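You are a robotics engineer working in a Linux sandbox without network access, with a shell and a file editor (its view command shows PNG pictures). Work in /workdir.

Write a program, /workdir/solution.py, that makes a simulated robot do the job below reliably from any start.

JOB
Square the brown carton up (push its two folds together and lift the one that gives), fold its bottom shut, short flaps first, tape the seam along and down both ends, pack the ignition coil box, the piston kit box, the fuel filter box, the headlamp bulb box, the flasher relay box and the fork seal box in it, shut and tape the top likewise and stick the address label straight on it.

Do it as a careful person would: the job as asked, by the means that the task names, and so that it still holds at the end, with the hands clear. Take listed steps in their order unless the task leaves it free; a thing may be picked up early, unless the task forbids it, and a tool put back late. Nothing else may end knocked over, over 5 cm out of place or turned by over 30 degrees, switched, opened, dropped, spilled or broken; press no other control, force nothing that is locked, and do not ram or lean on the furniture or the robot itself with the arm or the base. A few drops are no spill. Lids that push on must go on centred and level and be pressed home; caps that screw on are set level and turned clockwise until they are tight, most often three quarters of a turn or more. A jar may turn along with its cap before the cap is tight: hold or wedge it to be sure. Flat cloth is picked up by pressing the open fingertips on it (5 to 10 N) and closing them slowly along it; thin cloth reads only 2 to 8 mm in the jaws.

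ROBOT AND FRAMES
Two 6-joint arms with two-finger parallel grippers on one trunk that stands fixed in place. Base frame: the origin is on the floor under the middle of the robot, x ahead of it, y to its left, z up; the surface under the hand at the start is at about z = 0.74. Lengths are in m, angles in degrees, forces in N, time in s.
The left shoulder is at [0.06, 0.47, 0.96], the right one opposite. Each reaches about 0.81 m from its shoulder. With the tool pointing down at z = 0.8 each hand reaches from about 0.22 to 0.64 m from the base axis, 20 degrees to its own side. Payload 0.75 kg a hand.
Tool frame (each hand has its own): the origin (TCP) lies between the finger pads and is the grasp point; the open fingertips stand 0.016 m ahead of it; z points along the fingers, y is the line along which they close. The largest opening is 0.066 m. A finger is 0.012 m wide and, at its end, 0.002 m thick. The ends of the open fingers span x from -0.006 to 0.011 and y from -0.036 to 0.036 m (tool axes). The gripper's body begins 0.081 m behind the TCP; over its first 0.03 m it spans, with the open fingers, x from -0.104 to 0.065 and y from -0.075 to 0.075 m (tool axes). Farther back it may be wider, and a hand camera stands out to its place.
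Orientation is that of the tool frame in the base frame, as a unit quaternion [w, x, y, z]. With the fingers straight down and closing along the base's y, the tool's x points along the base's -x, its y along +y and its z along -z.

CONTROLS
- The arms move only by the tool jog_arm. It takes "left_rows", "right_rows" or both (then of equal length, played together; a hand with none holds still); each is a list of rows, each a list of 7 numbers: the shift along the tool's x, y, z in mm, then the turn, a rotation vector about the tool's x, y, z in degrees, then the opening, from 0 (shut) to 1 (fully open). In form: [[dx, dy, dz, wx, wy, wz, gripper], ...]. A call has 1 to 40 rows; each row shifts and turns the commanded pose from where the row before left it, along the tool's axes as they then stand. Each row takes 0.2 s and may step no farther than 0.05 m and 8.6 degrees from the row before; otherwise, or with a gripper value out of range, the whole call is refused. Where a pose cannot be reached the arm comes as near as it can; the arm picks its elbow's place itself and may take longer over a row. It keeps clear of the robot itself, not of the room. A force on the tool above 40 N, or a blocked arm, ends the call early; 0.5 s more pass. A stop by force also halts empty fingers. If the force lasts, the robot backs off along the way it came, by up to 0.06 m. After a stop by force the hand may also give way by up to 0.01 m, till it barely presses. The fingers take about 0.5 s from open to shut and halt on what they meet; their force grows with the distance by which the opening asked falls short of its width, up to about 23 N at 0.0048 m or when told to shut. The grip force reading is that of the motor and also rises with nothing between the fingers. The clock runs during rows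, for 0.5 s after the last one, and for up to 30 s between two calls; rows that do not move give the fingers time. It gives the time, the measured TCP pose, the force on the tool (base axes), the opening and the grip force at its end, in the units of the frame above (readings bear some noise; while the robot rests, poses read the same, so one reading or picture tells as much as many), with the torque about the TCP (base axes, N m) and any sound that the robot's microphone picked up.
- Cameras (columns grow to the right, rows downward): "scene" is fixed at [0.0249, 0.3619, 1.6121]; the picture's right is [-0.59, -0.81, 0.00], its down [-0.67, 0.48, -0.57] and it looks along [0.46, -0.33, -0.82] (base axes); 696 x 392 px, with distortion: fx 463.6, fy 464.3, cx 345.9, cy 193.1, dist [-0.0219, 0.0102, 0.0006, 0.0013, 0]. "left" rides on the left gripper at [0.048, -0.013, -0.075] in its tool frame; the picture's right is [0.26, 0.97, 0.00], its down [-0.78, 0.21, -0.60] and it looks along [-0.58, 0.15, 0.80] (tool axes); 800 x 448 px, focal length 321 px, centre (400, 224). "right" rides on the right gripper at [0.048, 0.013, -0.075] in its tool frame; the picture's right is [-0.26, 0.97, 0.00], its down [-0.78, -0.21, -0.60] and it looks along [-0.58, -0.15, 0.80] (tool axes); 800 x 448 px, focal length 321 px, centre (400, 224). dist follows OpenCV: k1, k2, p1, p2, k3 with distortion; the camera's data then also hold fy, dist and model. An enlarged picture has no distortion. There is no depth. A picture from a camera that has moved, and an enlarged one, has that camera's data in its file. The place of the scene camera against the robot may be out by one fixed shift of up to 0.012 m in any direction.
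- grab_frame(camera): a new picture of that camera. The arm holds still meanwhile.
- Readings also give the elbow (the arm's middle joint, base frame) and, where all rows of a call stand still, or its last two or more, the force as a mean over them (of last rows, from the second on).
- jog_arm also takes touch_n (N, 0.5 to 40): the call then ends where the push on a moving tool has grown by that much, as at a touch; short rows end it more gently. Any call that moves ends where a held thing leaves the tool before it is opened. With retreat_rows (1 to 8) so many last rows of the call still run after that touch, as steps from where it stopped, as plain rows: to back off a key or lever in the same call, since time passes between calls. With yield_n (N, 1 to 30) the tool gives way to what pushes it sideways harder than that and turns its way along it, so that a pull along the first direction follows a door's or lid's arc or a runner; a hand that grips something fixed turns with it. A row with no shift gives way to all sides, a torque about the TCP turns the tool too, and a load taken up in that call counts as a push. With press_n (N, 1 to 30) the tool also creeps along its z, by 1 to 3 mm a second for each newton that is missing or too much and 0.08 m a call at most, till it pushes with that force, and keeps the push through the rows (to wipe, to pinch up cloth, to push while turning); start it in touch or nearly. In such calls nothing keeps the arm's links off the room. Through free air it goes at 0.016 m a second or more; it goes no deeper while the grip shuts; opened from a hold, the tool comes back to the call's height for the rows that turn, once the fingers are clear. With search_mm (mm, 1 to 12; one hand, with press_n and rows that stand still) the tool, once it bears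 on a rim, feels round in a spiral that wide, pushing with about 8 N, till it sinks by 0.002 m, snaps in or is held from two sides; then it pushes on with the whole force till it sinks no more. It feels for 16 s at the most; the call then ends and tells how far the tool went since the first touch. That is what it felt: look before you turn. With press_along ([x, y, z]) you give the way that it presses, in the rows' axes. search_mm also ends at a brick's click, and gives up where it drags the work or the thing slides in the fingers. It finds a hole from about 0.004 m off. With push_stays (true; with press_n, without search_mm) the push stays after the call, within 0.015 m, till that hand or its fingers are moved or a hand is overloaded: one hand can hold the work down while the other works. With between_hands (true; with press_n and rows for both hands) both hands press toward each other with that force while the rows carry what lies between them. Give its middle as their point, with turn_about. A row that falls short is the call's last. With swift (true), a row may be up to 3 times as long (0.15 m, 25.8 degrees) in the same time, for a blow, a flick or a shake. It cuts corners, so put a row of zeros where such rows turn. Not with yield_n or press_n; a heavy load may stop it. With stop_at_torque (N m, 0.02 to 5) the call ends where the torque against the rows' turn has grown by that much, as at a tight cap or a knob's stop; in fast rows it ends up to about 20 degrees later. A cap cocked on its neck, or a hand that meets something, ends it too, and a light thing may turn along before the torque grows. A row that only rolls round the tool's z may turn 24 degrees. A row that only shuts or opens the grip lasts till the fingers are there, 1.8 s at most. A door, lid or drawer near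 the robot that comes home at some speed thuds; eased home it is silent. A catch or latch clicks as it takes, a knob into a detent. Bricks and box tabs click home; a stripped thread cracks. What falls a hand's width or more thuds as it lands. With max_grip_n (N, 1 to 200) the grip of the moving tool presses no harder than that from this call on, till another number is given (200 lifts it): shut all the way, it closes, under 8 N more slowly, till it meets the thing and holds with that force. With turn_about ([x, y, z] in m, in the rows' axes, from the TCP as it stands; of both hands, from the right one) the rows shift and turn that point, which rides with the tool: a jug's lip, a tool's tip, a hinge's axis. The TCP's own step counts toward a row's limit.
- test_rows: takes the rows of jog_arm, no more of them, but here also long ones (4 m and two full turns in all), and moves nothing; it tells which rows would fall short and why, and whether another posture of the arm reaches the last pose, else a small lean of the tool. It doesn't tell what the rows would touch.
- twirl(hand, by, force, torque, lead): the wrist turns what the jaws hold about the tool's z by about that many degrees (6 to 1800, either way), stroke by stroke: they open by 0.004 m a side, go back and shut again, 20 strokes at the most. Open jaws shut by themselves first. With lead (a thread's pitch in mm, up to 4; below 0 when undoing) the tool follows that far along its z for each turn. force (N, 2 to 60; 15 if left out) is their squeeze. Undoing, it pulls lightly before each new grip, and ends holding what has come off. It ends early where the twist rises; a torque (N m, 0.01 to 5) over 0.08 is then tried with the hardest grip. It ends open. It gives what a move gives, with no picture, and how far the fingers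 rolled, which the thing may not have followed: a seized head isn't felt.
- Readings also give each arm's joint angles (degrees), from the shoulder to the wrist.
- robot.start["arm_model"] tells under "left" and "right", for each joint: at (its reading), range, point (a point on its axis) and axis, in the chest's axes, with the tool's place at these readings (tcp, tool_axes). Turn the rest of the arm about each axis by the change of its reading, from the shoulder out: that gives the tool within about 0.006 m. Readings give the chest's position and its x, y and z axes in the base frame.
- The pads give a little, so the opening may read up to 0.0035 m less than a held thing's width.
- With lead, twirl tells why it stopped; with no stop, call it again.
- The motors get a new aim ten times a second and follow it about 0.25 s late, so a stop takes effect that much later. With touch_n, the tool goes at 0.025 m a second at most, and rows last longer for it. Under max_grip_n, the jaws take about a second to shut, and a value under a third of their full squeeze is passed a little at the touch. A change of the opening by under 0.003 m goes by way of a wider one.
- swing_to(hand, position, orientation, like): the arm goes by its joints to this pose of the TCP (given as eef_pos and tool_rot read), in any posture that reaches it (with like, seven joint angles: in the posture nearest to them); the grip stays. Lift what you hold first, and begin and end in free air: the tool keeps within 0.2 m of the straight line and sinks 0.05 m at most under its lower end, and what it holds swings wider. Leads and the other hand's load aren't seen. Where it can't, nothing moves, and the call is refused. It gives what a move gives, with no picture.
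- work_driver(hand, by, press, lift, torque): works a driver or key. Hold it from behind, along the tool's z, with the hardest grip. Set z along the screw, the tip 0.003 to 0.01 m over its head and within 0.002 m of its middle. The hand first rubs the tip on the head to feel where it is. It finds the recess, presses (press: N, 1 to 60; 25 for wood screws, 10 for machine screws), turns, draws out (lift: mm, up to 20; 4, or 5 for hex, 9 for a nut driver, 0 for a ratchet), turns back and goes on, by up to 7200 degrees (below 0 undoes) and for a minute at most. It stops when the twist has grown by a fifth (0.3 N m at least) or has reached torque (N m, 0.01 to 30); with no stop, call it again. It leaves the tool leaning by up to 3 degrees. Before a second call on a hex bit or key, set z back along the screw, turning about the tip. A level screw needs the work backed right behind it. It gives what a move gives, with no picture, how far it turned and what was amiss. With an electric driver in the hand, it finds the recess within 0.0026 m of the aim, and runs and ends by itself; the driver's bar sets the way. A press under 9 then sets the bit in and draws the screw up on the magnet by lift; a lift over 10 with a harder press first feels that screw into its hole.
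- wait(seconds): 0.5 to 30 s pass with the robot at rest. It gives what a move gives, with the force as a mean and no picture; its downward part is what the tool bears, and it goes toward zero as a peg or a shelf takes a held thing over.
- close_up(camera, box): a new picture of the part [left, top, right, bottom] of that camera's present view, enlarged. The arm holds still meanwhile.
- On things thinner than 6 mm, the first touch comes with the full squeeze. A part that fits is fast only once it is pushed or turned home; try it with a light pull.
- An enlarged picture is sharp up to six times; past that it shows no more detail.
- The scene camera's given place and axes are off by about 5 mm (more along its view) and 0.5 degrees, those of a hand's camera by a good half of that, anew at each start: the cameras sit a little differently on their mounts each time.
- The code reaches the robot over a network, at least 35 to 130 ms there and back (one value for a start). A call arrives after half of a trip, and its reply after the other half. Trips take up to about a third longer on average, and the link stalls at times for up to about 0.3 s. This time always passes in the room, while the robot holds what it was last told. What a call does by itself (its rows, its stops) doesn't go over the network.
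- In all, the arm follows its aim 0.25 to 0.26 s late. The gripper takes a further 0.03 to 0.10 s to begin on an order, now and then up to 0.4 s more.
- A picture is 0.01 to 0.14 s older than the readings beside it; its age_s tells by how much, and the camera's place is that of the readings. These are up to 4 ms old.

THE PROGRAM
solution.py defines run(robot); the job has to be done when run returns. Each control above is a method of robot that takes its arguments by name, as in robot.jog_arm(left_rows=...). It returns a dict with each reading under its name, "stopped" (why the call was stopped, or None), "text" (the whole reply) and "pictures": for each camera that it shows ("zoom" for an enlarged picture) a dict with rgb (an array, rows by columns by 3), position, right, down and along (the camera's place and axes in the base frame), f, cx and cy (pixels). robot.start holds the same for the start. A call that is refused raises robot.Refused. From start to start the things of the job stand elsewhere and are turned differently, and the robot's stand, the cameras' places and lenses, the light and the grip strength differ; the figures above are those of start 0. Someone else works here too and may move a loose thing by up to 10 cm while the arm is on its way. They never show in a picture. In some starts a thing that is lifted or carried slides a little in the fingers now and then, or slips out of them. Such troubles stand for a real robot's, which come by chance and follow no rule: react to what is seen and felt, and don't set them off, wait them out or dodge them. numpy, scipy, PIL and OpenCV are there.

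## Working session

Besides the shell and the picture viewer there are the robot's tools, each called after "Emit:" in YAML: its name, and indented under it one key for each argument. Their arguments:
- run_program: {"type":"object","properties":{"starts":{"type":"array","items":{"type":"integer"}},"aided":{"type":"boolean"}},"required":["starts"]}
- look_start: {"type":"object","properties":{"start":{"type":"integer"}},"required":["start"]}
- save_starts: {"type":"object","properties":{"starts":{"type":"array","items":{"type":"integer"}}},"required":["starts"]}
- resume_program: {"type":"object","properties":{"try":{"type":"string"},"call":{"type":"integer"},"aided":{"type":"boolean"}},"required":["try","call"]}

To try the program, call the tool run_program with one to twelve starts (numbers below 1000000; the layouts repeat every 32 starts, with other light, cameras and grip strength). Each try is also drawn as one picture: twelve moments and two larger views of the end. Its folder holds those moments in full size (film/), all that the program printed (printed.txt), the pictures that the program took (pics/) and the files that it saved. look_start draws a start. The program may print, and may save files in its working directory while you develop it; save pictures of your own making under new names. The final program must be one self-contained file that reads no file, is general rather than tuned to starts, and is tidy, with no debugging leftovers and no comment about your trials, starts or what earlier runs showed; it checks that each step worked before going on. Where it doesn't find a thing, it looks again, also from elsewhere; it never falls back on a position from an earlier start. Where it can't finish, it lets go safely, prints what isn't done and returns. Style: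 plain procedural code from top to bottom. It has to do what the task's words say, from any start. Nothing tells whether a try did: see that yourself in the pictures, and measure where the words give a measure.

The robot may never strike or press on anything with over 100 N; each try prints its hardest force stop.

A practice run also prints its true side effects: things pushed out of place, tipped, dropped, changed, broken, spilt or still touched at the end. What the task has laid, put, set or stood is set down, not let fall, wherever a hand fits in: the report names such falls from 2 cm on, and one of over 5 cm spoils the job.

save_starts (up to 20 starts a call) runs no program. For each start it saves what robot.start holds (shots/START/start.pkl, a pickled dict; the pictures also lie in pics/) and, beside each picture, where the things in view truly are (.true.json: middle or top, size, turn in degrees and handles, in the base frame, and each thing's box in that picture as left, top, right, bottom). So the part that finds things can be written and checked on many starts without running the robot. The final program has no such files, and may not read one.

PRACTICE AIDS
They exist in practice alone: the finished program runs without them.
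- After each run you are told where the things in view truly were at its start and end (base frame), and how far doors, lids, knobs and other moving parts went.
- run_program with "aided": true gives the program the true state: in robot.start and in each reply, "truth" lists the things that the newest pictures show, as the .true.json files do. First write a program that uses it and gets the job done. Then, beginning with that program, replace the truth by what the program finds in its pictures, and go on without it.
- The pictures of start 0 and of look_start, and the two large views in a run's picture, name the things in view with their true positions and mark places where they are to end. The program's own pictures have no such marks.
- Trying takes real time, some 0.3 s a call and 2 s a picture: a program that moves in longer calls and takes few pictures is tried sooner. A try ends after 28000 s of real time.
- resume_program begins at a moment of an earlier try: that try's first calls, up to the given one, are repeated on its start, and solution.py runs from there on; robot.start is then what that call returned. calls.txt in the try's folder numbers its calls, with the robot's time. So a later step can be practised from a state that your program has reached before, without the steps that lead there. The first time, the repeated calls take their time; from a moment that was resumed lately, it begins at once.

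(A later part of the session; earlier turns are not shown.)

```bash
cd /workdir; cat src/kin.py src/geom.py src/move.py
```

```text
import time, pickle, re
import numpy as np
import cv2
from scipy.spatial.transform import Rotation as Rot

HANDS = ('left', 'right')
SHOULDER = {'left': np.array([0.06, 0.47, 0.96]), 'right': np.array([0.06, -0.47, 0.96])}
JOINT_SIGN = {'left': np.array([-1, 1, 1, -1, 1, -1]), 'right': np.ones(6)}
JOINT_LOW = np.radians([-175, -104, -88, -175, -105, -175])
JOINT_HIGH = np.radians([175, 70, 88, 175, 126, 175])
UPPER_ARM = np.array([0.05955, 0.0, 0.3])
FOREARM, WRIST_TO_TCP = 0.3, 0.1998
TOOL_AT_ZERO = np.array([[0.0, 0, 1], [0, 1, 0], [-1, 0, 0]])
EX, EY, EZ = np.eye(3)
S = {}

def unit(v):
    v = np.asarray(v, float)
    return v / np.linalg.norm(v)

def rx(a):
    c, s = np.cos(a), np.sin(a)
    return np.array([[1, 0, 0], [0, c, -s], [0, s, c]])

def ry(a):
    c, s = np.cos(a), np.sin(a)
    return np.array([[c, 0, s], [0, 1, 0], [-s, 0, c]])

def rz(a):
    c, s = np.cos(a), np.sin(a)
    return np.array([[c, -s, 0], [s, c, 0], [0, 0, 1]])

def rotvec(v):
    return cv2.Rodrigues(np.asarray(v, float))[0]

def logrot(R):
    return Rot.from_matrix(R).as_rotvec()

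def tool(z, x):
    z = unit(z)
    x = unit(np.asarray(x, float) - z * (np.asarray(x, float) @ z))
    return np.column_stack([x, np.cross(z, x), z])

def chain(hand, q):
    R1 = rz(q[0]); R2 = R1 @ ry(q[1]); R3 = R2 @ ry(q[2]); R4 = R3 @ rx(q[3]); R5 = R4 @ ry(q[4]); R6 = R5 @ rx(q[5])
    shoulder = SHOULDER[hand]
    elbow = shoulder + R2 @ UPPER_ARM
    wrist = elbow + R3[:, 0] * FOREARM
    points = np.array([shoulder, shoulder, elbow, wrist, wrist, wrist])
    axes = np.array([EZ, R1[:, 1], R1[:, 1], R3[:, 0], R4[:, 1], R5[:, 0]])
    return wrist + R5[:, 0] * WRIST_TO_TCP, R6 @ TOOL_AT_ZERO, points, axes

def fk(hand, q):
    return chain(hand, q)[:2]

def jacobian(hand, q):
    p, R, points, axes = chain(hand, q)
    return np.vstack([np.cross(axes, p - points).T, axes.T])

def ik(hand, p, R, near):
    w = p - R[:, 2] * WRIST_TO_TCP - SHOULDER[hand]
    upper = np.linalg.norm(UPPER_ARM)
    r, d = np.hypot(w[0], w[1]), np.linalg.norm(w)
    if d > upper + FOREARM - 0.002:
        return None
    q1 = np.arctan2(w[1], w[0])
    rise = np.arctan2(w[2], r) + np.arccos((upper ** 2 + d * d - FOREARM ** 2) / (2 * upper * d))
    q2 = np.arctan2(UPPER_ARM[2], UPPER_ARM[0]) - rise
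    q3 = -np.arctan2(w[2] - upper * np.sin(rise), r - upper * np.cos(rise)) - q2
    M = (rz(q1) @ ry(q2 + q3)).T @ R @ TOOL_AT_ZERO.T
    options = []
    for s in (1, -1):
        q = np.array([q1, q2, q3, np.arctan2(s * M[1, 0], -s * M[2, 0]), s * np.arccos(np.clip(M[0, 0], -1, 1)), np.arctan2(s * M[0, 1], s * M[0, 2])])
        options.append(near + (q - near + np.pi) % (2 * np.pi) - np.pi)
    return min(options, key=lambda q: np.abs(q - near).sum())

def margin(q):
    return -9.0 if q is None else np.degrees(min((q - JOINT_LOW).min(), (JOINT_HIGH - q).min()))

def quat_mat(q):
    return Rot.from_quat([q[1], q[2], q[3], q[0]]).as_matrix()

def read_joints(hand, reply):
    a = np.array(reply[hand + '_joint angles'], float)[[0, 1, 3, 4, 5, 6]]
    return np.radians(a - [0, 0, 90, 0, 0, 0]) * JOINT_SIGN[hand]

def spheres(hand, q, width):
    p, R, points, axes = chain(hand, q)
    balls = [(x, s * (width / 2 + y), z, r) for s in (-1, 1) for x, y, z, r in
             ((0.0025, 0.002, 0.012, 0.005), (0.002, 0.007, -0.003, 0.009), (0.001, 0.013, -0.026, 0.014), (0, 0.02, -0.056, 0.021))]
    balls += [(0, y, -0.098, 0.021) for y in (-0.052, -0.026, 0, 0.026, 0.052)]
    balls += [(-0.08, 0, -0.112, 0.029), (-0.045, 0, -0.115, 0.02), (0.052, -0.013 * np.sign(SHOULDER[hand][1]), -0.08, 0.016),
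              (0, 0, -0.13, 0.033), (0, 0, -0.165, 0.033), (0, 0, -0.2, 0.036)]
    balls = np.vstack([balls, S['load'][hand]])
    arm = [points[3] + (points[2] - points[3]) * t for t in (0.2, 0.4, 0.6, 0.8, 1.0)]
    return np.vstack([p + balls[:, :3] @ R.T, arm]), np.append(balls[:, 3], [0.036] * 5)

MAX_OPENING = 0.066
TABLE = 0.74
STIFFNESS = np.array([64.0, 400, 340, 38, 60, 15])
CLUTTER_TOP, SIDE_WALL, BACK_CARD, CARD_TOP = 0.81, -0.55, 0.64, 1.05

def begin(robot):
    S['robot'], S['solids'], S['load'] = robot, [], {h: np.zeros((0, 4)) for h in HANDS}
    S['offset'] = {h: np.zeros(6) for h in HANDS}
    S['grip'] = {h: 1.0 for h in HANDS}
    S['weight'] = {h: (0.0, np.zeros(3)) for h in HANDS}
    S['aim'], S['cmd'], S['lag'], S['q'], S['bias'] = {}, {}, {}, {}, {}
    take_reply(robot.start)
    for h in HANDS:
        aim_here(h)

def take_reply(reply):
    S['reply'] = reply
    for h in HANDS:
        listed = read_joints(h, reply)
        solved = ik(h, np.array(reply[h + '_eef_pos']), quat_mat(reply[h + '_tool_rot']), listed)
        S['q'][h] = listed if solved is None or np.abs(solved - listed).max() > 0.004 else solved
    return reply

def sag_and_friction(hand, q):
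    p, R, points, axes = chain(hand, q)
    lever = lambda x: np.einsum('ij,ij->i', np.cross(x - points, -EZ), axes)
    g = 0.5 * (lever(points[2]) * [0, 1, 0, 0, 0, 0] + lever(points[3]) + lever(p))
    sag = g * [0, -1.8, -1.0, -4.5, -3.2, 0] - [0, 0, 0.15, 0, 0, 0]
    weight, middle = S['weight'][hand]
    return np.radians(sag) - weight * lever(p + R @ middle) / STIFFNESS, np.radians([0.15, 0.22 + abs(g[1]), 0.48, 0.27, 0.28, 0.2])

def aim_here(hand):
    S['aim'][hand] = S['q'][hand].copy()
    S['cmd'][hand] = S['q'][hand].copy()
    S['lag'][hand], S['bias'][hand] = np.zeros(6), np.zeros(6)

def resync(hand):
    q = S['aim'][hand] + S['lag'][hand] + S['bias'][hand] + sag_and_friction(hand, S['aim'][hand])[0]
    p, R = fk(hand, q)
    angles = np.insert(np.degrees(q * JOINT_SIGN[hand]) + [0, 0, 90, 0, 0, 0], 2, 0.0)
    take_reply(S['robot'].swing_to(hand=hand, position=p.tolist(), orientation=Rot.from_matrix(R).as_quat()[[3, 0, 1, 2]].tolist(), like=angles.tolist()))
    S['cmd'][hand] = q

def pose(hand):
    return fk(hand, S['q'][hand] + S['offset'][hand])

def aimed(hand):
    return fk(hand, S['aim'][hand] + S['offset'][hand])

def between(a, b, t):
    return a[0] + (b[0] - a[0]) * t, a[1] @ rotvec(logrot(a[1].T @ b[1]) * t)

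def joint_path(hand, poses):
    q = S['aim'][hand] + S['offset'][hand]
    path = []
    for p, R in poses:
        q = ik(hand, p, R, q)
        if margin(q) < -0.5:
            raise ValueError('%s hand cannot reach %s %s %s' % (hand, np.round(p, 3), np.round(R.T, 2).tolist(), q if q is None else np.degrees(q).round()))
        path.append(q - S['offset'][hand])
    return path

def rows_between(hand, a, b, parts=1):
    a, b = fk(hand, a), fk(hand, b)
    poses = [between(a, b, i / parts) for i in range(parts + 1)]
    return [[float(v) for v in (*R0.T @ (p1 - p0) * 1000, *np.degrees(logrot(R0.T @ R1)), S['grip'][hand])] for (p0, R0), (p1, R1) in zip(poses, poses[1:])]

def send(rows, **options):
    total = len(next(iter(rows.values())))
    size = int(np.ceil(total / np.ceil(total / 40)))
    for first in range(0, total, size):
        reply = take_reply(S['robot'].jog_arm(**{h + '_rows': r[first:first + size] for h, r in rows.items()}, **options))
        if 'rec' in S and first + size >= total: S['rec'] += [(h, S['cmd'][h], S['q'][h], reply[h + '_force'], reply[h + '_wrist_torque']) for h in HANDS]
        short = re.search(r'.*out of reach.*', reply['text'])
        if reply['stopped'] or short:
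            note('stopped', (reply['stopped'] or short.group(0))[:150])
            S['stop'] = reply
            for h in rows:
                aim_here(h)
            for h in HANDS:
                resync(h)
            return False
    return True

def play(paths, grips=None, bias=None, **options):
    commands, rows = {}, {h: [] for h in paths}
    for h, path in paths.items():
        commands[h] = [S['cmd'][h]]
        first, last = S['bias'][h], (bias or {}).get(h, np.zeros(6))
        for k, q in enumerate(path):
            S['bias'][h] = first + (last - first) * min(1, (k + 1) / min(len(path), 6))
            sag, friction = sag_and_friction(h, q)
            S['lag'][h] = np.clip(S['lag'][h] + (q - S['aim'][h]) * 3, -friction, friction)
            S['aim'][h] = q
            commands[h].append(np.clip(q + S['lag'][h] + S['bias'][h] + sag, JOINT_LOW, JOINT_HIGH))
        S['cmd'][h] = commands[h][-1]
    for k in range(len(next(iter(paths.values())))):
        steps = [(fk(h, c[k]), fk(h, c[k + 1])) for h, c in commands.items()]
        parts = 1 + int(max(max(np.linalg.norm(b[0] - a[0]) / 0.048, np.degrees(np.linalg.norm(logrot(a[1].T @ b[1]))) / 8.4) for a, b in steps))
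        for h in paths:
            if grips and h in grips:
                S['grip'][h] = grips[h][k]
            rows[h] += rows_between(h, commands[h][k], commands[h][k + 1], parts)
    return send(rows, **options)

def move(left=None, right=None, speed=0.2, **options):
    goals = {h: g if isinstance(g, list) else [g] for h, g in zip(HANDS, (left, right)) if g is not None}
    poses, grips = {h: [] for h in goals}, {h: [] for h in goals}
    last = {h: aimed(h) for h in goals}
    grip = dict(S['grip'])
    for k in range(max(len(g) for g in goals.values())):
        step = {h: g[min(k, len(g) - 1)] for h, g in goals.items()}
        n = max(max(np.linalg.norm(w[0] - last[h][0]) / (0.2 * speed),
                    np.degrees(np.linalg.norm(logrot(last[h][1].T @ w[1]))) / min(7.5, 60 * speed)) for h, w in step.items())
        n = max(1, int(np.ceil(n - 1e-6)))
        for h, w in step.items():
            grip[h] = w[2] if len(w) > 2 else grip[h]
            poses[h] += [between(last[h], (np.array(w[0], float), w[1]), (i + 1) / n) for i in range(n)]
            grips[h] += [grip[h]] * n
            last[h] = (np.array(w[0], float), w[1])
    return play({h: joint_path(h, poses[h]) for h in goals}, grips, **options)

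def room(hand, q, waypoints):
    least = margin(q)
    for a, b in zip(waypoints, waypoints[1:]):
        for t in np.linspace(0.1, 1, 10):
            if least > -1:
                q = ik(hand, *between(a, b, t), q)
                least = min(least, margin(q))
    return least

def gaps(hand, q, other):
    centres, radii = spheres(hand, q, S['grip'][hand] * MAX_OPENING)
    found = [(centres[:, 2] - radii).min() - CLUTTER_TOP, (centres[:, 1] - radii).min() - SIDE_WALL,
             np.maximum(BACK_CARD - centres[:, 0] - radii, centres[:, 2] - radii - CARD_TOP).min(),
             (np.linalg.norm(centres[:, None] - other[0], axis=2) - radii[:, None] - other[1]).min() - 0.02]
    for middle, axes, half in S['solids']:
        beyond = np.abs((centres - middle) @ axes) - half
        found.append((np.linalg.norm(np.maximum(beyond, 0), axis=1) + np.minimum(beyond.max(axis=1), 0) - radii).min())
    return np.array(found)

def joint_steps(corners, step):
    return [a + (b - a) * t for a, b in zip(corners, corners[1:]) for t in np.linspace(0, 1, 2 + int(np.abs(b - a).max() / step))[1:]]

def route(hand, start, goal):
    name = HANDS[hand == 'left']
    other = spheres(name, S['aim'][name] + S['offset'][name], S['grip'][name] * MAX_OPENING)
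    ends = [(q, gaps(hand, q, other) - 0.003) for q in (start, goal)]
    reach = np.array([0.5, 0.5, 0.4, 0.15, 0.2, 0.08])
    def free(corners):
        steps = joint_steps(corners, 0.06)
        for q in steps[len(steps) // 2::4] + steps:
            need = np.minimum.reduce([np.minimum(0.02, gap + 0.12 * np.linalg.norm((q - end) * reach)) for end, gap in ends])
            if (gaps(hand, q, other) < need).any():
                return False
        return True
    if free([start, goal]):
        return [start, goal]
    dice = np.random.default_rng(0)
    for spread in (0.15, 0.25, 0.4, 0.6, 0.8):
        for shares in ([0.5], [0.2, 0.8]):
            options = [[start] + [np.clip(start + (goal - start) * t + dice.normal(0, spread, 6) - [0, spread, 0, 0, 0, 0], JOINT_LOW + 0.1, JOINT_HIGH - 0.1)
                                  for t in shares] + [goal] for _ in range(120)]
            for corners in sorted(options, key=lambda c: np.linalg.norm(np.diff(c, axis=0) * reach, axis=1).sum()):
                if free(corners):
                    return corners
    raise ValueError('no free way for the %s hand' % hand)

def swing(left=None, right=None, speed=1.0):
    for hand, goal in zip(HANDS, (left, right)):
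        if goal is None:
            continue
        waypoints = goal if isinstance(goal, list) else [goal]
        start = S['aim'][hand] + S['offset'][hand]
        q = ik(hand, *waypoints[0][:2], start)
        if q is None:
            raise ValueError('%s hand cannot reach %s' % (hand, np.round(waypoints[0][0], 3)))
        options = [(q + np.pi) % (2 * np.pi) - np.pi for q in (q, q * [1, 1, 1, 1, -1, 1] + [0, 0, 0, np.pi, 0, np.pi])]
        end = max(options, key=lambda q: min(room(hand, q, waypoints), 10) * 5 - np.degrees(np.abs(q - start).max()) * 0.1)
        path = [q - S['offset'][hand] for q in joint_steps(route(hand, start, end), 0.09 * speed)]
        opening = waypoints[0][2] if len(waypoints[0]) > 2 else S['grip'][hand]
        if not play({hand: path}, {hand: [S['grip'][hand]] * (len(path) - 1) + [opening]}):
            return False
    return True

def grip(left=None, right=None, rows=3, **options):
    goals = {h: g for h, g in zip(HANDS, (left, right)) if g is not None}
    return play({h: [S['aim'][h]] * rows for h in goals}, {h: [g] * rows for h, g in goals.items()}, **options)

def settle(*hands, tolerance=0.0015, tries=3):
    for _ in range(tries):
        off = [h for h in hands if tolerance < np.linalg.norm(pose(h)[0] - aimed(h)[0]) < 0.02]
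        if not off:
            return
        rows = {}
        for h in off:
            sag, friction = sag_and_friction(h, S['aim'][h])
            error = S['aim'][h] - S['q'][h]
            held = S['cmd'][h] - S['q'][h] - sag
            push = np.where(held * error > 0, np.maximum(np.abs(held), 0.7 * friction), 0.85 * friction) * np.sign(error)
            cmd = np.where(np.abs(error) > 0.001, S['aim'][h] + sag + push, S['cmd'][h])
            rows[h] = rows_between(h, S['cmd'][h], cmd)
            S['cmd'][h], S['lag'][h] = cmd, np.clip(cmd - S['aim'][h] - sag, -friction, friction)
        if not send(rows):
            return

def force_through(left=None, right=None, speed=0.04, most=0.05):
    goals = {h: g if isinstance(g, list) else [g] for h, g in zip(HANDS, (left, right)) if g is not None}
    for k in range(max(len(g) for g in goals.values())):
        bias = {}
        for h in goals:
            b = S['bias'][h] + 0.8 * (S['aim'][h] - S['q'][h])
            bias[h] = b * min(1, most / max(1e-6, np.linalg.norm(jacobian(h, S['aim'][h])[:3] @ b)))
        if not move(**{h: g[min(k, len(g) - 1)] for h, g in goals.items()}, speed=speed, bias=bias):
            return False
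    return True

def effort(hand, goal, force, at=None, torque=0):
    q = ik(hand, goal[0], goal[1], S['aim'][hand] + S['offset'][hand])
    if q is None:
        raise ValueError('%s hand cannot reach %s' % (hand, np.round(goal[0], 3)))
    lever = np.zeros(3) if at is None else at - goal[0]
    return jacobian(hand, q).T @ np.append(force, np.cross(lever, force) + torque) / STIFFNESS

def felt(hand):
    q = S['q'][hand] + S['offset'][hand]
    A = jacobian(hand, q)[:3].T / STIFFNESS[:, None]
    return np.linalg.lstsq(A, S['cmd'][hand] - S['q'][hand] - S['lag'][hand] - sag_and_friction(hand, q)[0], rcond=None)[0]
```

```bash
cd /workdir; cat src/dev.py exp/lib0.py exp/lib1.py
```

```text
np.set_printoptions(precision=3, suppress=True, linewidth=200)
LOG = []
def note(*a):
    with open('log.txt', 'a') as f: print('%.0f' % S['reply']['t'], *a, file=f)
def truth():
    T = {t['name'].replace('brown carton ', ''): t for t in S['reply'].get('truth', [])}
    S.setdefault('seen', {}).update(T)
    return T
def state(tag='', hands=HANDS):
    r = S['reply']; out = []
    for h in hands:
        p, R = pose(h); pa, Ra = aimed(h)
        out.append('%s p%s e%s F%s w%.4f' % (h[0], p, np.round((p - pa) * 1e3, 1), r[h + '_force'], r[h + '_grip_width']))
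    note(tag, ' '.join(out))
def carton_state():
    T = truth(); c = T.get('brown carton')
    ang = {''.join(w[0] for w in n.split()): t['now'] for n, t in T.items() if 'now' in t and ('flap' in n or 'wall' in n)}
    note('   carton', c and (c['centre'], c['yaw'], c['tilt']), ang)
def snap(cam='scene', at=None, half=0.2, tag=''):
    robot = S['robot']
    if at is None:
        r = robot.grab_frame(camera=cam); pic = r['pictures'][cam]
    else:
        pic = robot.start.get('pictures', {}).get('scene') if cam == 'scene' else None
        if pic is None:
            pic = S.get('scenepic') if cam == 'scene' and 'scenepic' in S else robot.grab_frame(camera=cam)['pictures'][cam]
            if cam == 'scene': S['scenepic'] = pic
        d = np.array(at) - pic['position']; z = d @ pic['along']
        u, v = pic['cx'] + pic['f'] * (d @ pic['right']) / z, pic['cy'] + pic['f'] * (d @ pic['down']) / z
        w = half * pic['f'] / z; H, W = pic['rgb'].shape[:2]
        r = robot.close_up(camera=cam, box=[int(max(0, u - w * 1.5)), int(max(0, v - w * 0.85)), int(min(W, u + w * 1.5)), int(min(H, v + w * 0.85))]); pic = r['pictures']['zoom']
    if 'truth' in r: S['reply'] = dict(S['reply'], truth=r['truth'])
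    S['nsnap'] = S.get('nsnap', 0) + 1
    cv2.imwrite('s%02d_%s.jpg' % (S['nsnap'], tag), pic['rgb'][:, :, ::-1])
    return pic
def save_state(name='state.pkl'):
    pickle.dump({k: v for k, v in S.items() if k not in ('robot', 'reply', 'scenepic')}, open(name, 'wb'))
def begin0(robot):
    begin(robot)
    S['offset'] = {'left': np.radians([0.79, -0.74, 0.79, -1.81, -1.32, -2.49]), 'right': np.radians([-1.49, -0.45, 0.18, 4.81, -1.11, -3.25])}
DOWN = tool([0, 0, -1], [-1, 0, 0])
def A(*v): return np.array(v, float)

def tip_pose(tip, R, side=0, width=MAX_OPENING):
    return tip - R @ [0.0025, side * width / 2, 0.016], R
def lagrep(h):
    print('      cmd-q', np.round(np.degrees(S['cmd'][h] - S['q'][h]), 2), 'lag', np.round(np.degrees(S['lag'][h]), 2))
MOCK = lambda: type(S['robot']).__name__ == 'Mock'
KNOWN = {0: ([0.4228, 0.3604], [0.79, -0.74, 0.79, -1.81, -1.32, -2.49], [-1.49, -0.45, 0.18, 4.81, -1.11, -3.25]),
         1: ([0.4031, 0.308], [-0.87, 0, 0, 1.39, -0.86, -5], [0.15, -0.13, 0.18, -1.67, 0.46, -0.65]),
         3: ([0.464, 0.3803], [0, 0, 0, 0.06, -0.22, 0.68], [-1.09, -0.14, -0.25, 2.64, 0, 0.52]),
         5: ([0.4366, 0.3826], [0.47, -0.73, 0.25, -1.63, -0.5, 2.86], [-0.16, -0.29, -0.38, 0.04, 1.12, -1.37])}
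def begin_known(robot, start=None):
    begin(robot)
    k = start if start is not None else min(KNOWN, key=lambda k: np.linalg.norm(A(*KNOWN[k][0]) - robot.start['left_eef_pos'][:2]))
    S['offset'] = {'left': np.radians(KNOWN[k][1]), 'right': np.radians(KNOWN[k][2])}
    for h in HANDS: resync(h)
    return k
def show(*names):
    T = truth()
    for n in names:
        for k, t in T.items():
            if n in k: note('  ', k, {a: b for a, b in t.items() if a not in ('name', 'box', 'size')})
def dbg(hand, waypoints):
    import sys
    q0 = ik(hand, *waypoints[0][:2], np.zeros(6))
    for q in (q0, q0 * [1, 1, 1, 1, -1, 1] + [0, 0, 0, np.pi, 0, np.pi]):
        q = (q + np.pi) % (2 * np.pi) - np.pi; out = [np.degrees(q).round().astype(int).tolist()]
        for a, b in zip(waypoints, waypoints[1:]):
            for t in np.linspace(0.1, 1, 10):
                q = None if q is None else ik(hand, *between(a, b, t), q)
            out.append(None if q is None else np.degrees(q).round().astype(int).tolist())
        print('test line', hand, str(out).replace(', ', ' '), file=sys.stderr)
sind = lambda a: np.sin(np.radians(a))
cosd = lambda a: np.cos(np.radians(a))
def frame():
    T = truth(); c = T.get('brown carton')
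    if c is None:
        t = T.get('front bottom flap')
        c = S['seen']['brown carton']
    yaw = np.radians(c['yaw']); u = A(np.cos(yaw), np.sin(yaw), 0)
    return A(*c['centre'][:2], 0.74), u, np.cross(EZ, u)
def slide(goal, yaw=-90):
    c, u, v = frame(); g = A(*goal, 0.74); ug = A(cosd(yaw), sind(yaw), 0); vg = np.cross(EZ, ug)
    R = tool([0.35, 0, -1], [-1, 0, 0])
    at = lambda c, u, v, z: dict(left=tip_pose(c - u * 0.05 - v * 0.03 + EZ * z, R), right=tip_pose(c + u * 0.19 - v * 0.03 + EZ * (z + 0.003), R))
    move(**at(c, u, v, 0.04)); move(**at(c, u, v, 0.006), speed=0.04)
    d = g - c; d = d + unit(d) * 0.006
    move(**at(c + d, ug, vg, 0.006), speed=0.06)
    move(**{h: (aimed(h)[0] + EZ * 0.08, R) for h in HANDS}, speed=0.1)
    if MOCK(): S['robot'].truth[0]['centre'][:2] = goal; S['robot'].truth[0]['yaw'] = yaw
    move(left=(A(0.36, 0.25, 0.9), DOWN))
    snap(); carton_state()
def arc(P, u, v, vr, lean=22):
    RR = tool(-u * sind(lean) - EZ * cosd(lean), -v); side = int(np.sign(RR[:, 1] @ u))
    return lambda a, z: tip_pose(P(a, vr, z), RR, side)
def cs():
    T = truth(); c = T.get('brown carton'); w = [180 - t['now'] if 'back' in n else t['now'] for n, t in T.items() if 'wall' in n and 'now' in t]
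    return 'c%s th%s' % (c and (c['centre'], c['yaw'], c['tilt']), w[:1])
def st(tag, hands=HANDS):
    r = S['reply']
    note(tag, ' '.join('%s e%s F%s' % (h[0], np.round((pose(h)[0] - aimed(h)[0]) * 1e3).astype(int), np.round(r[h + '_force']).astype(int)) for h in hands), cs())
HL, HW, HH, FLAP, BOARD = 0.11, 0.075, 0.0505, 0.075, 0.0035
def panels(o, K, flaps, th=90):
    """boxes of the carton; K columns U,V,N; flaps {(end, side): degrees inward}; end -1 bottom; side 'r','l','f','b'"""
    U, V, N = K.T; out = {}
    d = U * cosd(th) + N * sind(th); m = -U * sind(th) + N * cosd(th); f = o - N * HW
    walls = {'f': (f, U, N, HL), 'b': (f + d * 2 * HW, U, -N, HL), 'r': (f + U * HL + d * HW, d, m, HW), 'l': (f - U * HL + d * HW, d, -m, HW)}
    for s, (c, a, inw, half) in walls.items():
        out['wall' + s] = (c, np.column_stack([a, V, inw]), A(half, HH, 0.002))
        for e in (-1, 1):
            g = flaps.get((e, s), 0); b = V * e * cosd(g) + inw * sind(g)
            out['flap%s%+d' % (s, e)] = (c + V * e * HH + b * FLAP / 2, np.column_stack([a, b, np.cross(a, b)]), A(half - 0.004, FLAP / 2, 0.002))
    return out
def obst(*a, skip=(), **k):
    S['solids'] = list(panels(*a, **k).values()) if a else []
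    if MOCK(): S['robot'].obst = {n: b for n, b in panels(*a, **k).items() if n not in skip} if a else {}
def flaps_now():
    T = truth()
    return {''.join(w[0] for w in n.split()[:2]): t['now'] for n, t in T.items() if 'now' in t and ('flap' in n or 'wall' in n)}
def rep(tag, hands=HANDS):
    r = S['reply']; T = truth(); c = T.get('brown carton')
    note(tag, ' '.join('%s e%s a%s F%s w%.0f' % (h[0], np.round((pose(h)[0] - aimed(h)[0]) * 1e3).astype(int), np.round(np.degrees(logrot(pose(h)[1] @ aimed(h)[1].T))).astype(int), np.round(felt(h)[:3]).astype(int), r[h + '_grip_width'] * 1e3) for h in hands),
         c and (c['centre'], c['yaw'], c['tilt']), ' '.join('%s%d' % kv for kv in flaps_now().items() if abs(kv[1]) > 1))
def tip(p, R, opening=0):
    return (p - R @ [0.0025, 0, 0.016], R, opening)
def open_tube():
    slide([0.48, 0.04])
    c, u, v = frame(); u0, extra = 0.022, 0.006
    P = lambda a, b, z: c + u * a + v * b + EZ * z
    RP = tool(v * sind(48) - EZ * cosd(48), u); low = -np.sign(RP[2, 1])
    H = lambda a, b, z: (P(a, b, z) - RP @ [0.0025, 0.002 * low, 0.016], RP, 0)
    F = arc(P, u, v, -0.108)
    swing(left=H(u0, -0.135, 0.06)[:2], right=F(0.268, 0.1))
    move(left=H(u0, -0.135, 0.025), right=F(0.268, 0.03)); move(left=H(u0, -0.135, 0.008), right=F(0.268, 0.002), speed=0.04); settle('left')
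    move(left=H(u0, -0.122, 0.007), speed=0.02)
    move(left=[H(u0, -0.121, 0.002), H(u0, -0.119, 0.0), H(u0 - 0.002, -0.120, -0.005)], speed=0.02); snap(); st('pressed')
    c, u, v = frame(); H0 = aimed('left')
    move(right=F(0.256 - extra, 0.002), speed=0.02)
    A_ = lambda a: F(0.11 + 0.148 * cosd(a) - extra, 0.002 + 0.148 * sind(a - 2) - 0.012 * sind(a))
    move(right=[A_(a) for a in (6, 10, 15)], speed=0.03); st('lift')
    move(left=[(H0[0] + v * 0.012, H0[1]), (H0[0] + v * 0.008 - u * 0.03 - EZ * 0.005, H0[1])], speed=0.02); st('along')
    B_ = lambda a: arc(P, u, v, -0.108 + 0.03 * min(1, max(0, (a - 40) / 50)), 22 + 0.2 * (a - 15))(0.11 + 0.148 * cosd(a) - extra * cosd(a) + 0.003 * sind(a) - 0.015 * sind(a) * cosd(a), 0.002 + 0.148 * sind(a - 2) - 0.015 * sind(a))
    move(right=[B_(a) for a in range(20, 91, 5)], speed=0.06)
    move(left=(H0[0] + v * 0.008 - u * 0.04 - EZ * 0.006, H0[1]), speed=0.03)
    move(right=[B_(a) for a in np.linspace(90, 128, 8)], speed=0.08); take_reply(S['robot'].wait(seconds=8))
    move(right=[B_(a) for a in np.linspace(128, 85, 6)], speed=0.1)
    p, R = aimed('right'); move(right=[(p + u * 0.06 + EZ * 0.003, R), (p + u * 0.1 + EZ * 0.02, R)], speed=0.1)
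    p, R = aimed('left'); move(left=[(p - v * 0.003 + EZ * 0.02, R), (p - v * 0.04 + EZ * 0.06, R), (p - v * 0.05 - u * 0.2 + EZ * 0.18, R)], speed=0.1)
    if MOCK(): S['robot'].truth.append(dict(name='brown carton back wall', now=115))
    snap(); rep('open')
def seam_frame(yaw):
    d = A(cosd(yaw), sind(yaw), 0); return np.column_stack([-d, -EZ, np.cross(d, EZ)])
def stand(goal, yaw, gam=0):
    snap(); c, u, v = frame(); th = 180 - truth()['back wall']['now']
    K0 = np.column_stack([u, v, EZ]); o0 = c + EZ * 0.002 + (u * cosd(th) + EZ * sind(th)) * 0.074
    obst(c + EZ * HW, K0, {}, th=th, skip=['flapb-1'])
    g = A(cosd(th) * 0.074, -HH - FLAP + 0.022, sind(th) * 0.074); G = tool([-sind(gam), cosd(gam), 0], [cosd(gam), sind(gam), 0])
    hold = lambda o, K, back=0: (o + K @ (g - G[:, 2] * back), K @ G)
    p, R = aimed('right'); move(right=(p - v * 0.15 + EZ * 0.05, R))
    K1 = seam_frame(yaw); o1 = A(*goal, TABLE + HH + FLAP)
    Km = rz(-0.5) @ rotvec(u * -np.pi * 0.42) @ K0; om = A(0.40, -0.03, TABLE + 0.17)
    carry = [hold(o0 + EZ * 0.04, K0), hold(A(0.46, -0.01, TABLE + 0.17), rotvec(u * -np.pi / 6) @ K0), hold(om, Km), hold(o1 + EZ * 0.03, K1)]
    swing(right=[hold(o0 + EZ * 0.035, K0, 0.085)] + carry); rep("before"); move(right=hold(o0, K0, 0.05)); move(right=(*hold(o0, K0), 0.8), speed=0.08); rep("around"); grip(right=0, rows=4); rep('pinch'); obst()
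    move(right=carry, speed=0.12); snap(); rep('carried')
    move(right=hold(o1 - EZ * 0.003, K1), speed=0.04); rep('down'); grip(right=0.5); move(right=hold(o1, K1, 0.07), speed=0.1); snap(at=o1, half=0.25); rep('stood')
    return o1, K1, th
def leaning(hand, p, extra, lean, x):
    to = unit((p - SHOULDER[hand]) * [1, 1, 0])
    return tool(-EZ + to * np.tan(np.radians(lean)) + extra, x)
def up(w, z): return (w[0] + EZ * z, *w[1:])
def short_flaps(o, K, top=125, r=0.05):
    U, V, N = K.T; rim = o + EZ * (HH - 0.003)
    side = {'left': 1, 'right': -1}
    def pad(h, g, tilt, width, lean=10, out=0.0):
        s = side[h]; R = rotvec(np.cross(EZ, -U * s) * np.radians(tilt)) @ tool(-EZ * cosd(lean) - N * sind(lean), N)
        p = rim + U * s * (HL - 0.0015 - r * sind(g) + (0.0035 + out) * cosd(g)) + EZ * (r * cosd(g) + 0.0035 * sind(g)) - N * 0.012
        return p - R @ [0.0025, np.sign(R[:, 1] @ U) * s * width / 2, 0.016], R, width / MAX_OPENING
    def pinch(h, g=0, opening=0): return (*pad(h, g, g, BOARD)[:2], opening)
    obst(o - U * cosd(73) * HW, K, {}, th=73, skip=['flapr-1', 'flapl-1'])
    for h in HANDS[::-1]: swing(**{h: [up(pinch(h, 0, 1), 0.045), pad(h, top, 0, 0.04)]})
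    move(**{h: [pinch(h, 0, 1)] for h in HANDS}, speed=0.08); rep('around')
    grip(left=0, right=0, rows=5); snap(at=o, half=0.25); rep('pinched')
    obst(o, K, {}, skip=['flapr-1', 'flapl-1'])
    def fold(h, holder):
        hold = {holder: aimed(holder)} if holder else {}
        force_through(**{h: [pinch(h, 8), pinch(h, 15), pad(h, 19, 12, 0.018), pad(h, 24, 6, 0.03), pad(h, 30, 0, 0.04)]}, **hold); snap(); rep('fold 30')
        for g in (55, 80, 105, top):
            force_through(**{h: [pad(h, g - 12, 0, 0.04), pad(h, g, 0, 0.04)]}, **hold); rep('fold %d' % g)
        take_reply(S['robot'].wait(seconds=5)); snap(at=o, half=0.25)
        move(**{h: up(pad(h, 100, 0, 0.04), 0.085)}, **hold, speed=0.08); snap(); rep('released')
    fold('left', 'right')
    RB = tool(-U * sind(40) - EZ * cosd(40), U); B = lambda out, z: tip(rim + U * (HL + out) + EZ * z, RB, 1)
    move(left=[B(0.03, 0.09), B(0.03, -0.015), B(0.007, -0.015)], speed=0.1); rep('braced')
    fold('right', None)
    move(left=[B(0.04, -0.01), B(0.04, 0.1)])
    swing(left=(A(0.3, 0.25, 1.05), DOWN), right=(A(0.3, -0.25, 1.05), DOWN)); snap(at=o, half=0.25); rep('end')
```

```bash
cd /workdir; cat exp/lib2.py exp/e26.py exp/e27.py; cat tools/mk.sh tools/m.sh tools/out.sh
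```

```text
def carton_pose(up=-1):
    c = truth().get('brown carton') or S['seen']['brown carton']
    U = A(cosd(c['yaw']), sind(c['yaw']), 0); V = EZ * up; N = np.cross(U, V)
    return A(*c['centre']) + N * (HW + 0.002), np.column_stack([U, V, N])
def touch(p, n, R, opening=0):
    return tip(p + n * (0.006 * abs(n @ R[:, 0]) + 0.002 * abs(n @ R[:, 1])), R, opening)
def push(forces, speed=0.04, **goals):
    return move(**goals, speed=speed, bias={h: effort(h, goals[h][-1] if isinstance(goals[h], list) else goals[h], *(f if isinstance(f, tuple) else (f,))) for h, f in forces.items()})
def on_flap(o, K, h, g, over, pitch, lift=0.0, shift=0.0):
    U, V, N = K.T; inward = N if h == 'left' else -N
    uu, skew = (0.05, 20) if h == 'left' else (-0.035, -22)
    R = tool((inward * cosd(skew) - U * sind(skew)) * cosd(pitch) - EZ * sind(pitch), -EZ)
    p = o + EZ * (HH + lift) + U * uu + inward * (shift - HW) + rotvec(np.cross(EZ, inward) * np.radians(g)) @ (EZ * (FLAP + min(over, 0)) - inward * BOARD)
    a = max(over, 0)
    return p - R @ [0.0085 + 0.194 * a, 0, 0.016 - a], R, 0
def holding(o, K, skew, pitch, opening, at, roll=0):
    U, V, N = K.T
    R = tool((N * cosd(skew) - U * sind(skew)) * cosd(pitch) - EZ * sind(pitch), -EZ) @ rz(np.radians(-roll))
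    return o + EZ * (HH + BOARD) + U * 0.062 + N * at - R @ [0.0085, opening * MAX_OPENING / 2, 0.016], R, opening
def long_flaps(o, K):
    U, V, N = K.T; rim = o + EZ * HH
    RW = tool(-N * cosd(72) - EZ * sind(72), -EZ); W = lambda z: tip(rim + N * 0.028 + EZ * z, RW, 1)
    F = lambda *a, **k: on_flap(o, K, *a, **k)
    obst(o, K, {(-1, 'r'): 70, (-1, 'l'): 70})
    swing(right=W(0.05), left=[F('left', 0, 0.03, 0, 0.02), F('left', 90, -0.012, 30)])
    obst(o, K, {}, skip=['flapr-1', 'flapl-1', 'flapf-1'])
    move(right=W(0.03), left=F('left', 0, 0.03, 0, 0.002), speed=0.1); push({'right': -EZ * 5}, right=W(-0.008)); snap(); rep('shorts down')
    def press(h, steps):
        inward = N if h == 'left' else -N
        for g, over, pitch, force in steps:
            push({h: -EZ * force + inward * 2 * (g < 80)}, 0.06, **{h: F(h, g, over, pitch)}); snap(); rep('%s %d' % (h, g))
    first = [(0, 0.022, 0, 7), (15, 0.022, 0, 11), (30, 0.022, 0, 12), (45, 0.018, 3, 10), (62, 0.008, 12, 8)]
    last = [(75, -0.006, 22, 9), (90, -0.016, 28, 15)]
    press('left', first + last)
    grip(right=0.4); move(right=(W(0.06)[0] + N * 0.01 - U * 0.01, RW), speed=0.1); obst(o, K, {(-1, 'r'): 90, (-1, 'l'): 90, (-1, 'f'): 90}, skip=['flapf-1']); rep('out')
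    swing(right=[F('right', 0, 0.03, 0, 0.02), F('right', 90, -0.012, 30)]); obst(); move(right=F('right', 0, 0.03, 0, 0.002), speed=0.06)
    press('right', first + last)
    push({'left': -EZ * 12}, 0.1, left=[holding(o, K, 45, 38, 0, -0.018), holding(o, K, 70, 50, 0.6, -0.02, 12)]); push({'left': -EZ * 22}, left=holding(o, K, 70, 50, 0.6, -0.02)); rep('across')
    move(right=F('right', 90, -0.02, 30, 0.08), speed=0.1); snap(at=o, half=0.25); rep('held')
def tape(o, K, leg=0.05, wall=5, press=9):
    U, V, N = K.T; top = o + EZ * (HH + BOARD); E, RR = HL + BOARD, 0.012
    def gun(p, t):
        f = -EZ * cosd(t) - U * sind(t); w = -U * cosd(t) + EZ * sind(t)
        R = np.column_stack([f, w, np.cross(f, w)]) @ S['gun'][1].T
        return p - R @ S['gun'][0], R
    def go(u, z, a, t, force, off=0.0, tag='', speed=0.04):
        n = U * sind(a) + EZ * cosd(a); p = top + U * u + EZ * z + n * (RR + off)
        ok = push({'right': (-n * force, p)}, speed, right=gun(p, t))
        if tag:
            snap(tag=tag.replace(' ', '_')); 'red tape gun' in truth() or snap('left', tag='L' + tag.replace(' ', '_')); r, G = gun_in_hand(); q, R = pose('right'); rep(tag)
            note('      roller off', ((q + R @ r - p) @ K * 1e3).round(), [k for k in truth() if 'tape' in k])
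        return ok
    obst(o, K, {(-1, s): 90 for s in 'rlfb'}, skip=['flapf-1', 'flapb-1', 'flapr-1'])
    swing(right=[gun(top - U * (E + 0.05) + EZ * 0.03, -20), gun(top, 0), gun(top + U * E, 55)], speed=0.7); snap(); S['gun'] = gun_in_hand()
    go(-E, -leg, -90, -20, 0, 0.02, speed=0.1); go(-E, -leg, -90, -20, 0, 0.002, 'near')
    go(-E, -leg, -90, -20, wall, 0, 'far wall'); go(-E, -0.005, -90, -15, wall, 0, 'far up')
    for a in (-70, -45, -20): go(-E, 0, a, -10, wall)
    go(-E + 0.02, 0, 0, -5, press, 0, 'on top'); go(-0.01, 0, 0, 0, press, 0, 'middle')
    push({'left': -EZ * 18}, 0.08, left=[holding(o, K, 60, 45, 0, -0.035, 8), holding(o, K, 15, 32, 0, -0.045)]); snap(); rep('aside')
    go(E - 0.03, 0, 0, 15, press, 0, 'near end'); go(E, 0, 0, 35, press)
    for a, t in ((30, 45), (60, 52), (90, 58)): go(E, 0, a, t, wall)
    go(E, -leg, 90, 58, wall, 0, 'near wall'); snap(at=top + U * E, half=0.15)
    go(E, -leg, 90, 40, wall, 0, 'tilt 40'); go(E, -leg, 90, 25, wall, 0.005, 'tilt 25'); go(E, -leg - 0.01, 90, 25, 0, 0.04, 'away'); snap(at=top + U * E, half=0.15)
def gun_pose():
    g = truth()['red tape gun']; h = A(*g['handles'][0]); yaw = np.radians(g['yaw'])
    return h, A(np.cos(yaw), np.sin(yaw), 0)
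def gun_in_hand():
    g = truth().get('red tape gun')
    if MOCK() or g is None and 'gun' not in S: hh, d = A(-0.031, 0, -0.024), A(0.087, -0.018, 0.035)
    elif g is None: return S['gun']
    else:
        h = A(*g['handles'][0]); p, R = pose('right'); d = R.T @ (A(*g['centre']) - h); hh = R.T @ (h - p)
    f0 = unit(d * [1, 0, 1]); w0 = -EY; a = np.arcsin((d @ w0) / np.linalg.norm(d)) - np.arctan2(0.018, 0.0935)
    f = f0 * np.cos(a) + w0 * np.sin(a); w = w0 * np.cos(a) - f0 * np.sin(a)
    S['inhand'] = 'hh%s incl %.0f pry %.0f' % ((hh * 1e3).round().astype(int), np.degrees(np.arctan2(f0[0], f0[2])), np.degrees(a))
    return hh + f * 0.235 - w * 0.033, np.column_stack([f, w, np.cross(f, w)])
def take_gun():
    h, f = A(0.33, -0.345, 0.769), A(1, 0, 0); RG = tool(-EZ, f); g = h + f * 0.044 - EZ * 0.005
    swing(right=(g + EZ * 0.1, RG, 1)); move(right=(g, RG, 0.65), speed=0.1); grip(right=0, rows=5)
    move(right=(g + EZ * 0.15, RG), speed=0.08); snap(); 'red tape gun' in truth() or snap('right'); S['gun'] = gun_in_hand(); S['home'] = (g, RG); carry_gun()
def carry_gun():
    roller, G = S['gun']; S['weight']['right'] = (4.5, roller + G @ [-0.11, 0.045, 0])
    S['load']['right'] = np.array([(*(roller + G @ [a, b, 0]), r) for a, b, r in ((0, 0.005, 0.03), (-0.105, 0.062, 0.06), (-0.05, 0.02, 0.03), (-0.24, 0.04, 0.02), (-0.28, 0.04, 0.02))])
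def run(robot):
    begin_known(robot, 3); snap()
    if MOCK(): robot.truth[0].update(centre=[0.458, 0.026, 0.866], yaw=136)
    o, K = carton_pose(); long_flaps(o, K)
    obst(o, K, {(-1, s): 90 for s in 'rlfb'}, skip=['flapf-1', 'flapb-1', 'flapr-1'])
    take_gun(); tape(*carton_pose())
def resume(robot, left, right):
    begin(robot); S['grip'].update(left=left, right=right)
    S['offset'] = {'left': np.radians(KNOWN[3][1]), 'right': np.radians(KNOWN[3][2])}
    for h in HANDS: resync(h)
def tape(o, K, leg=0.05, wall=4, press=6):
    U, V, N = K.T; top = o + EZ * (HH + BOARD); E, RR = HL + BOARD, 0.012
    def gun(p, t):
        f = -EZ * cosd(t) - U * sind(t); w = -U * cosd(t) + EZ * sind(t)
        R = np.column_stack([f, w, np.cross(f, w)]) @ S['gun'][1].T
        return p - R @ S['gun'][0], R
    extra = np.zeros(3)
    def go(u, z, a, t, force, off=0.0, tag='', speed=0.03):
        n = U * sind(a) + EZ * cosd(a); m = U * cosd(a) - EZ * sind(a); p = top + U * u + EZ * z + n * (RR + off)
        push({'right': (-n * force + m * extra[0] + N * extra[1] + n * extra[2], p)}, speed, right=gun(p, t))
        snap(at=top - U * 0.04 + EZ * 0.08, half=0.17, tag=tag); r, G = gun_in_hand(); q, R = pose('right')
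        e = (q + R @ r - p) @ np.column_stack([m, N, n]); e0 = (q + R @ S['gun'][0] - p) @ np.column_stack([m, N, n])
        c = truth().get('brown carton')
        note('u%.0f z%.0f a%d t%d' % (u * 1e3, z * 1e3, a, t), 'true e', (e * 1e3).round().astype(int), 'rigid e', (e0 * 1e3).round().astype(int), 'ff', extra.round(1), 'felt', (felt('right') @ np.column_stack([m, N, n])).round().astype(int),
             'read', (-A(*S['reply']['right_force']) @ np.column_stack([m, N, n])).round().astype(int), S['inhand'], c and (c['centre'], c['yaw']), tag)
        extra[:] -= e * [150, 150, 300 if force == 0 else 0]
    obst(o, K, {(-1, s): 90 for s in 'rlfb'}, skip=['flapf-1', 'flapb-1', 'flapr-1'])
    swing(right=[gun(top - U * (E + 0.05) + EZ * 0.03, -25), gun(top, 0)], speed=0.7); snap(); S['gun'] = gun_in_hand()
    go(-E, -leg, -90, -25, 0, 0.02, speed=0.1); go(-E, -leg, -90, -25, 0, 0.008); go(-E, -leg, -90, -25, 0, 0.004); extra[2] = 0
    for z in (-leg, -0.04, -0.03, -0.02, -0.01, 0): go(-E, z, -90, -25, wall)
    for a in (-60, -30, 0): go(-E, 0, a, -20, wall)
    for u in np.arange(-0.1, 0.0, 0.012): go(u, 0, 0, -15, press)
    snap(at=top - U * 0.04, half=0.12); show('tape')
def run(robot):
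    resume(robot, 0.6, 0); snap()
    if MOCK(): robot.truth[0].update(centre=[0.445, 0.015, 0.866], yaw=130)
    o, K = carton_pose(); S['gun'] = gun_in_hand(); carry_gun()
    if MOCK(): swing(left=holding(o, K, 70, 50, 0.6, -0.02))
    push({'left': -EZ * 22}, left=holding(o, K, 70, 50, 0.6, -0.02)); snap(); rep('held')
    tape(*carton_pose())
#!/bin/bash
cd /workdir; cat src/kin.py src/geom.py src/move.py src/dev.py "$@" > solution.py; python3 -c "import ast;ast.parse(open('solution.py').read())"
#!/bin/bash
for s in "$@"; do python3 /workdir/tools/mock.py $s 2>&1 | grep -E "WARN|mock ok|Error|test line" | awk '/^WARN/{k=$0; sub(/^WARN call [0-9]+ /,"",k); sub(/\|.*/,"",k); gsub(/[-0-9]/,"",k); if(seen[k]++>=2) next} {print}' | cut -c1-260; done
#!/bin/bash
cd /workdir; d=$(ls -d runs/$1* | tail -1); sed -e "s/, '[a-z][a-z]f': -\?0\.[0-9]//g; s/ w0\.06[56][0-9]*//g; s/'//g" $(ls $d/log.txt 2>/dev/null) $d/printed.txt | cut -c1-${2:-190}
```

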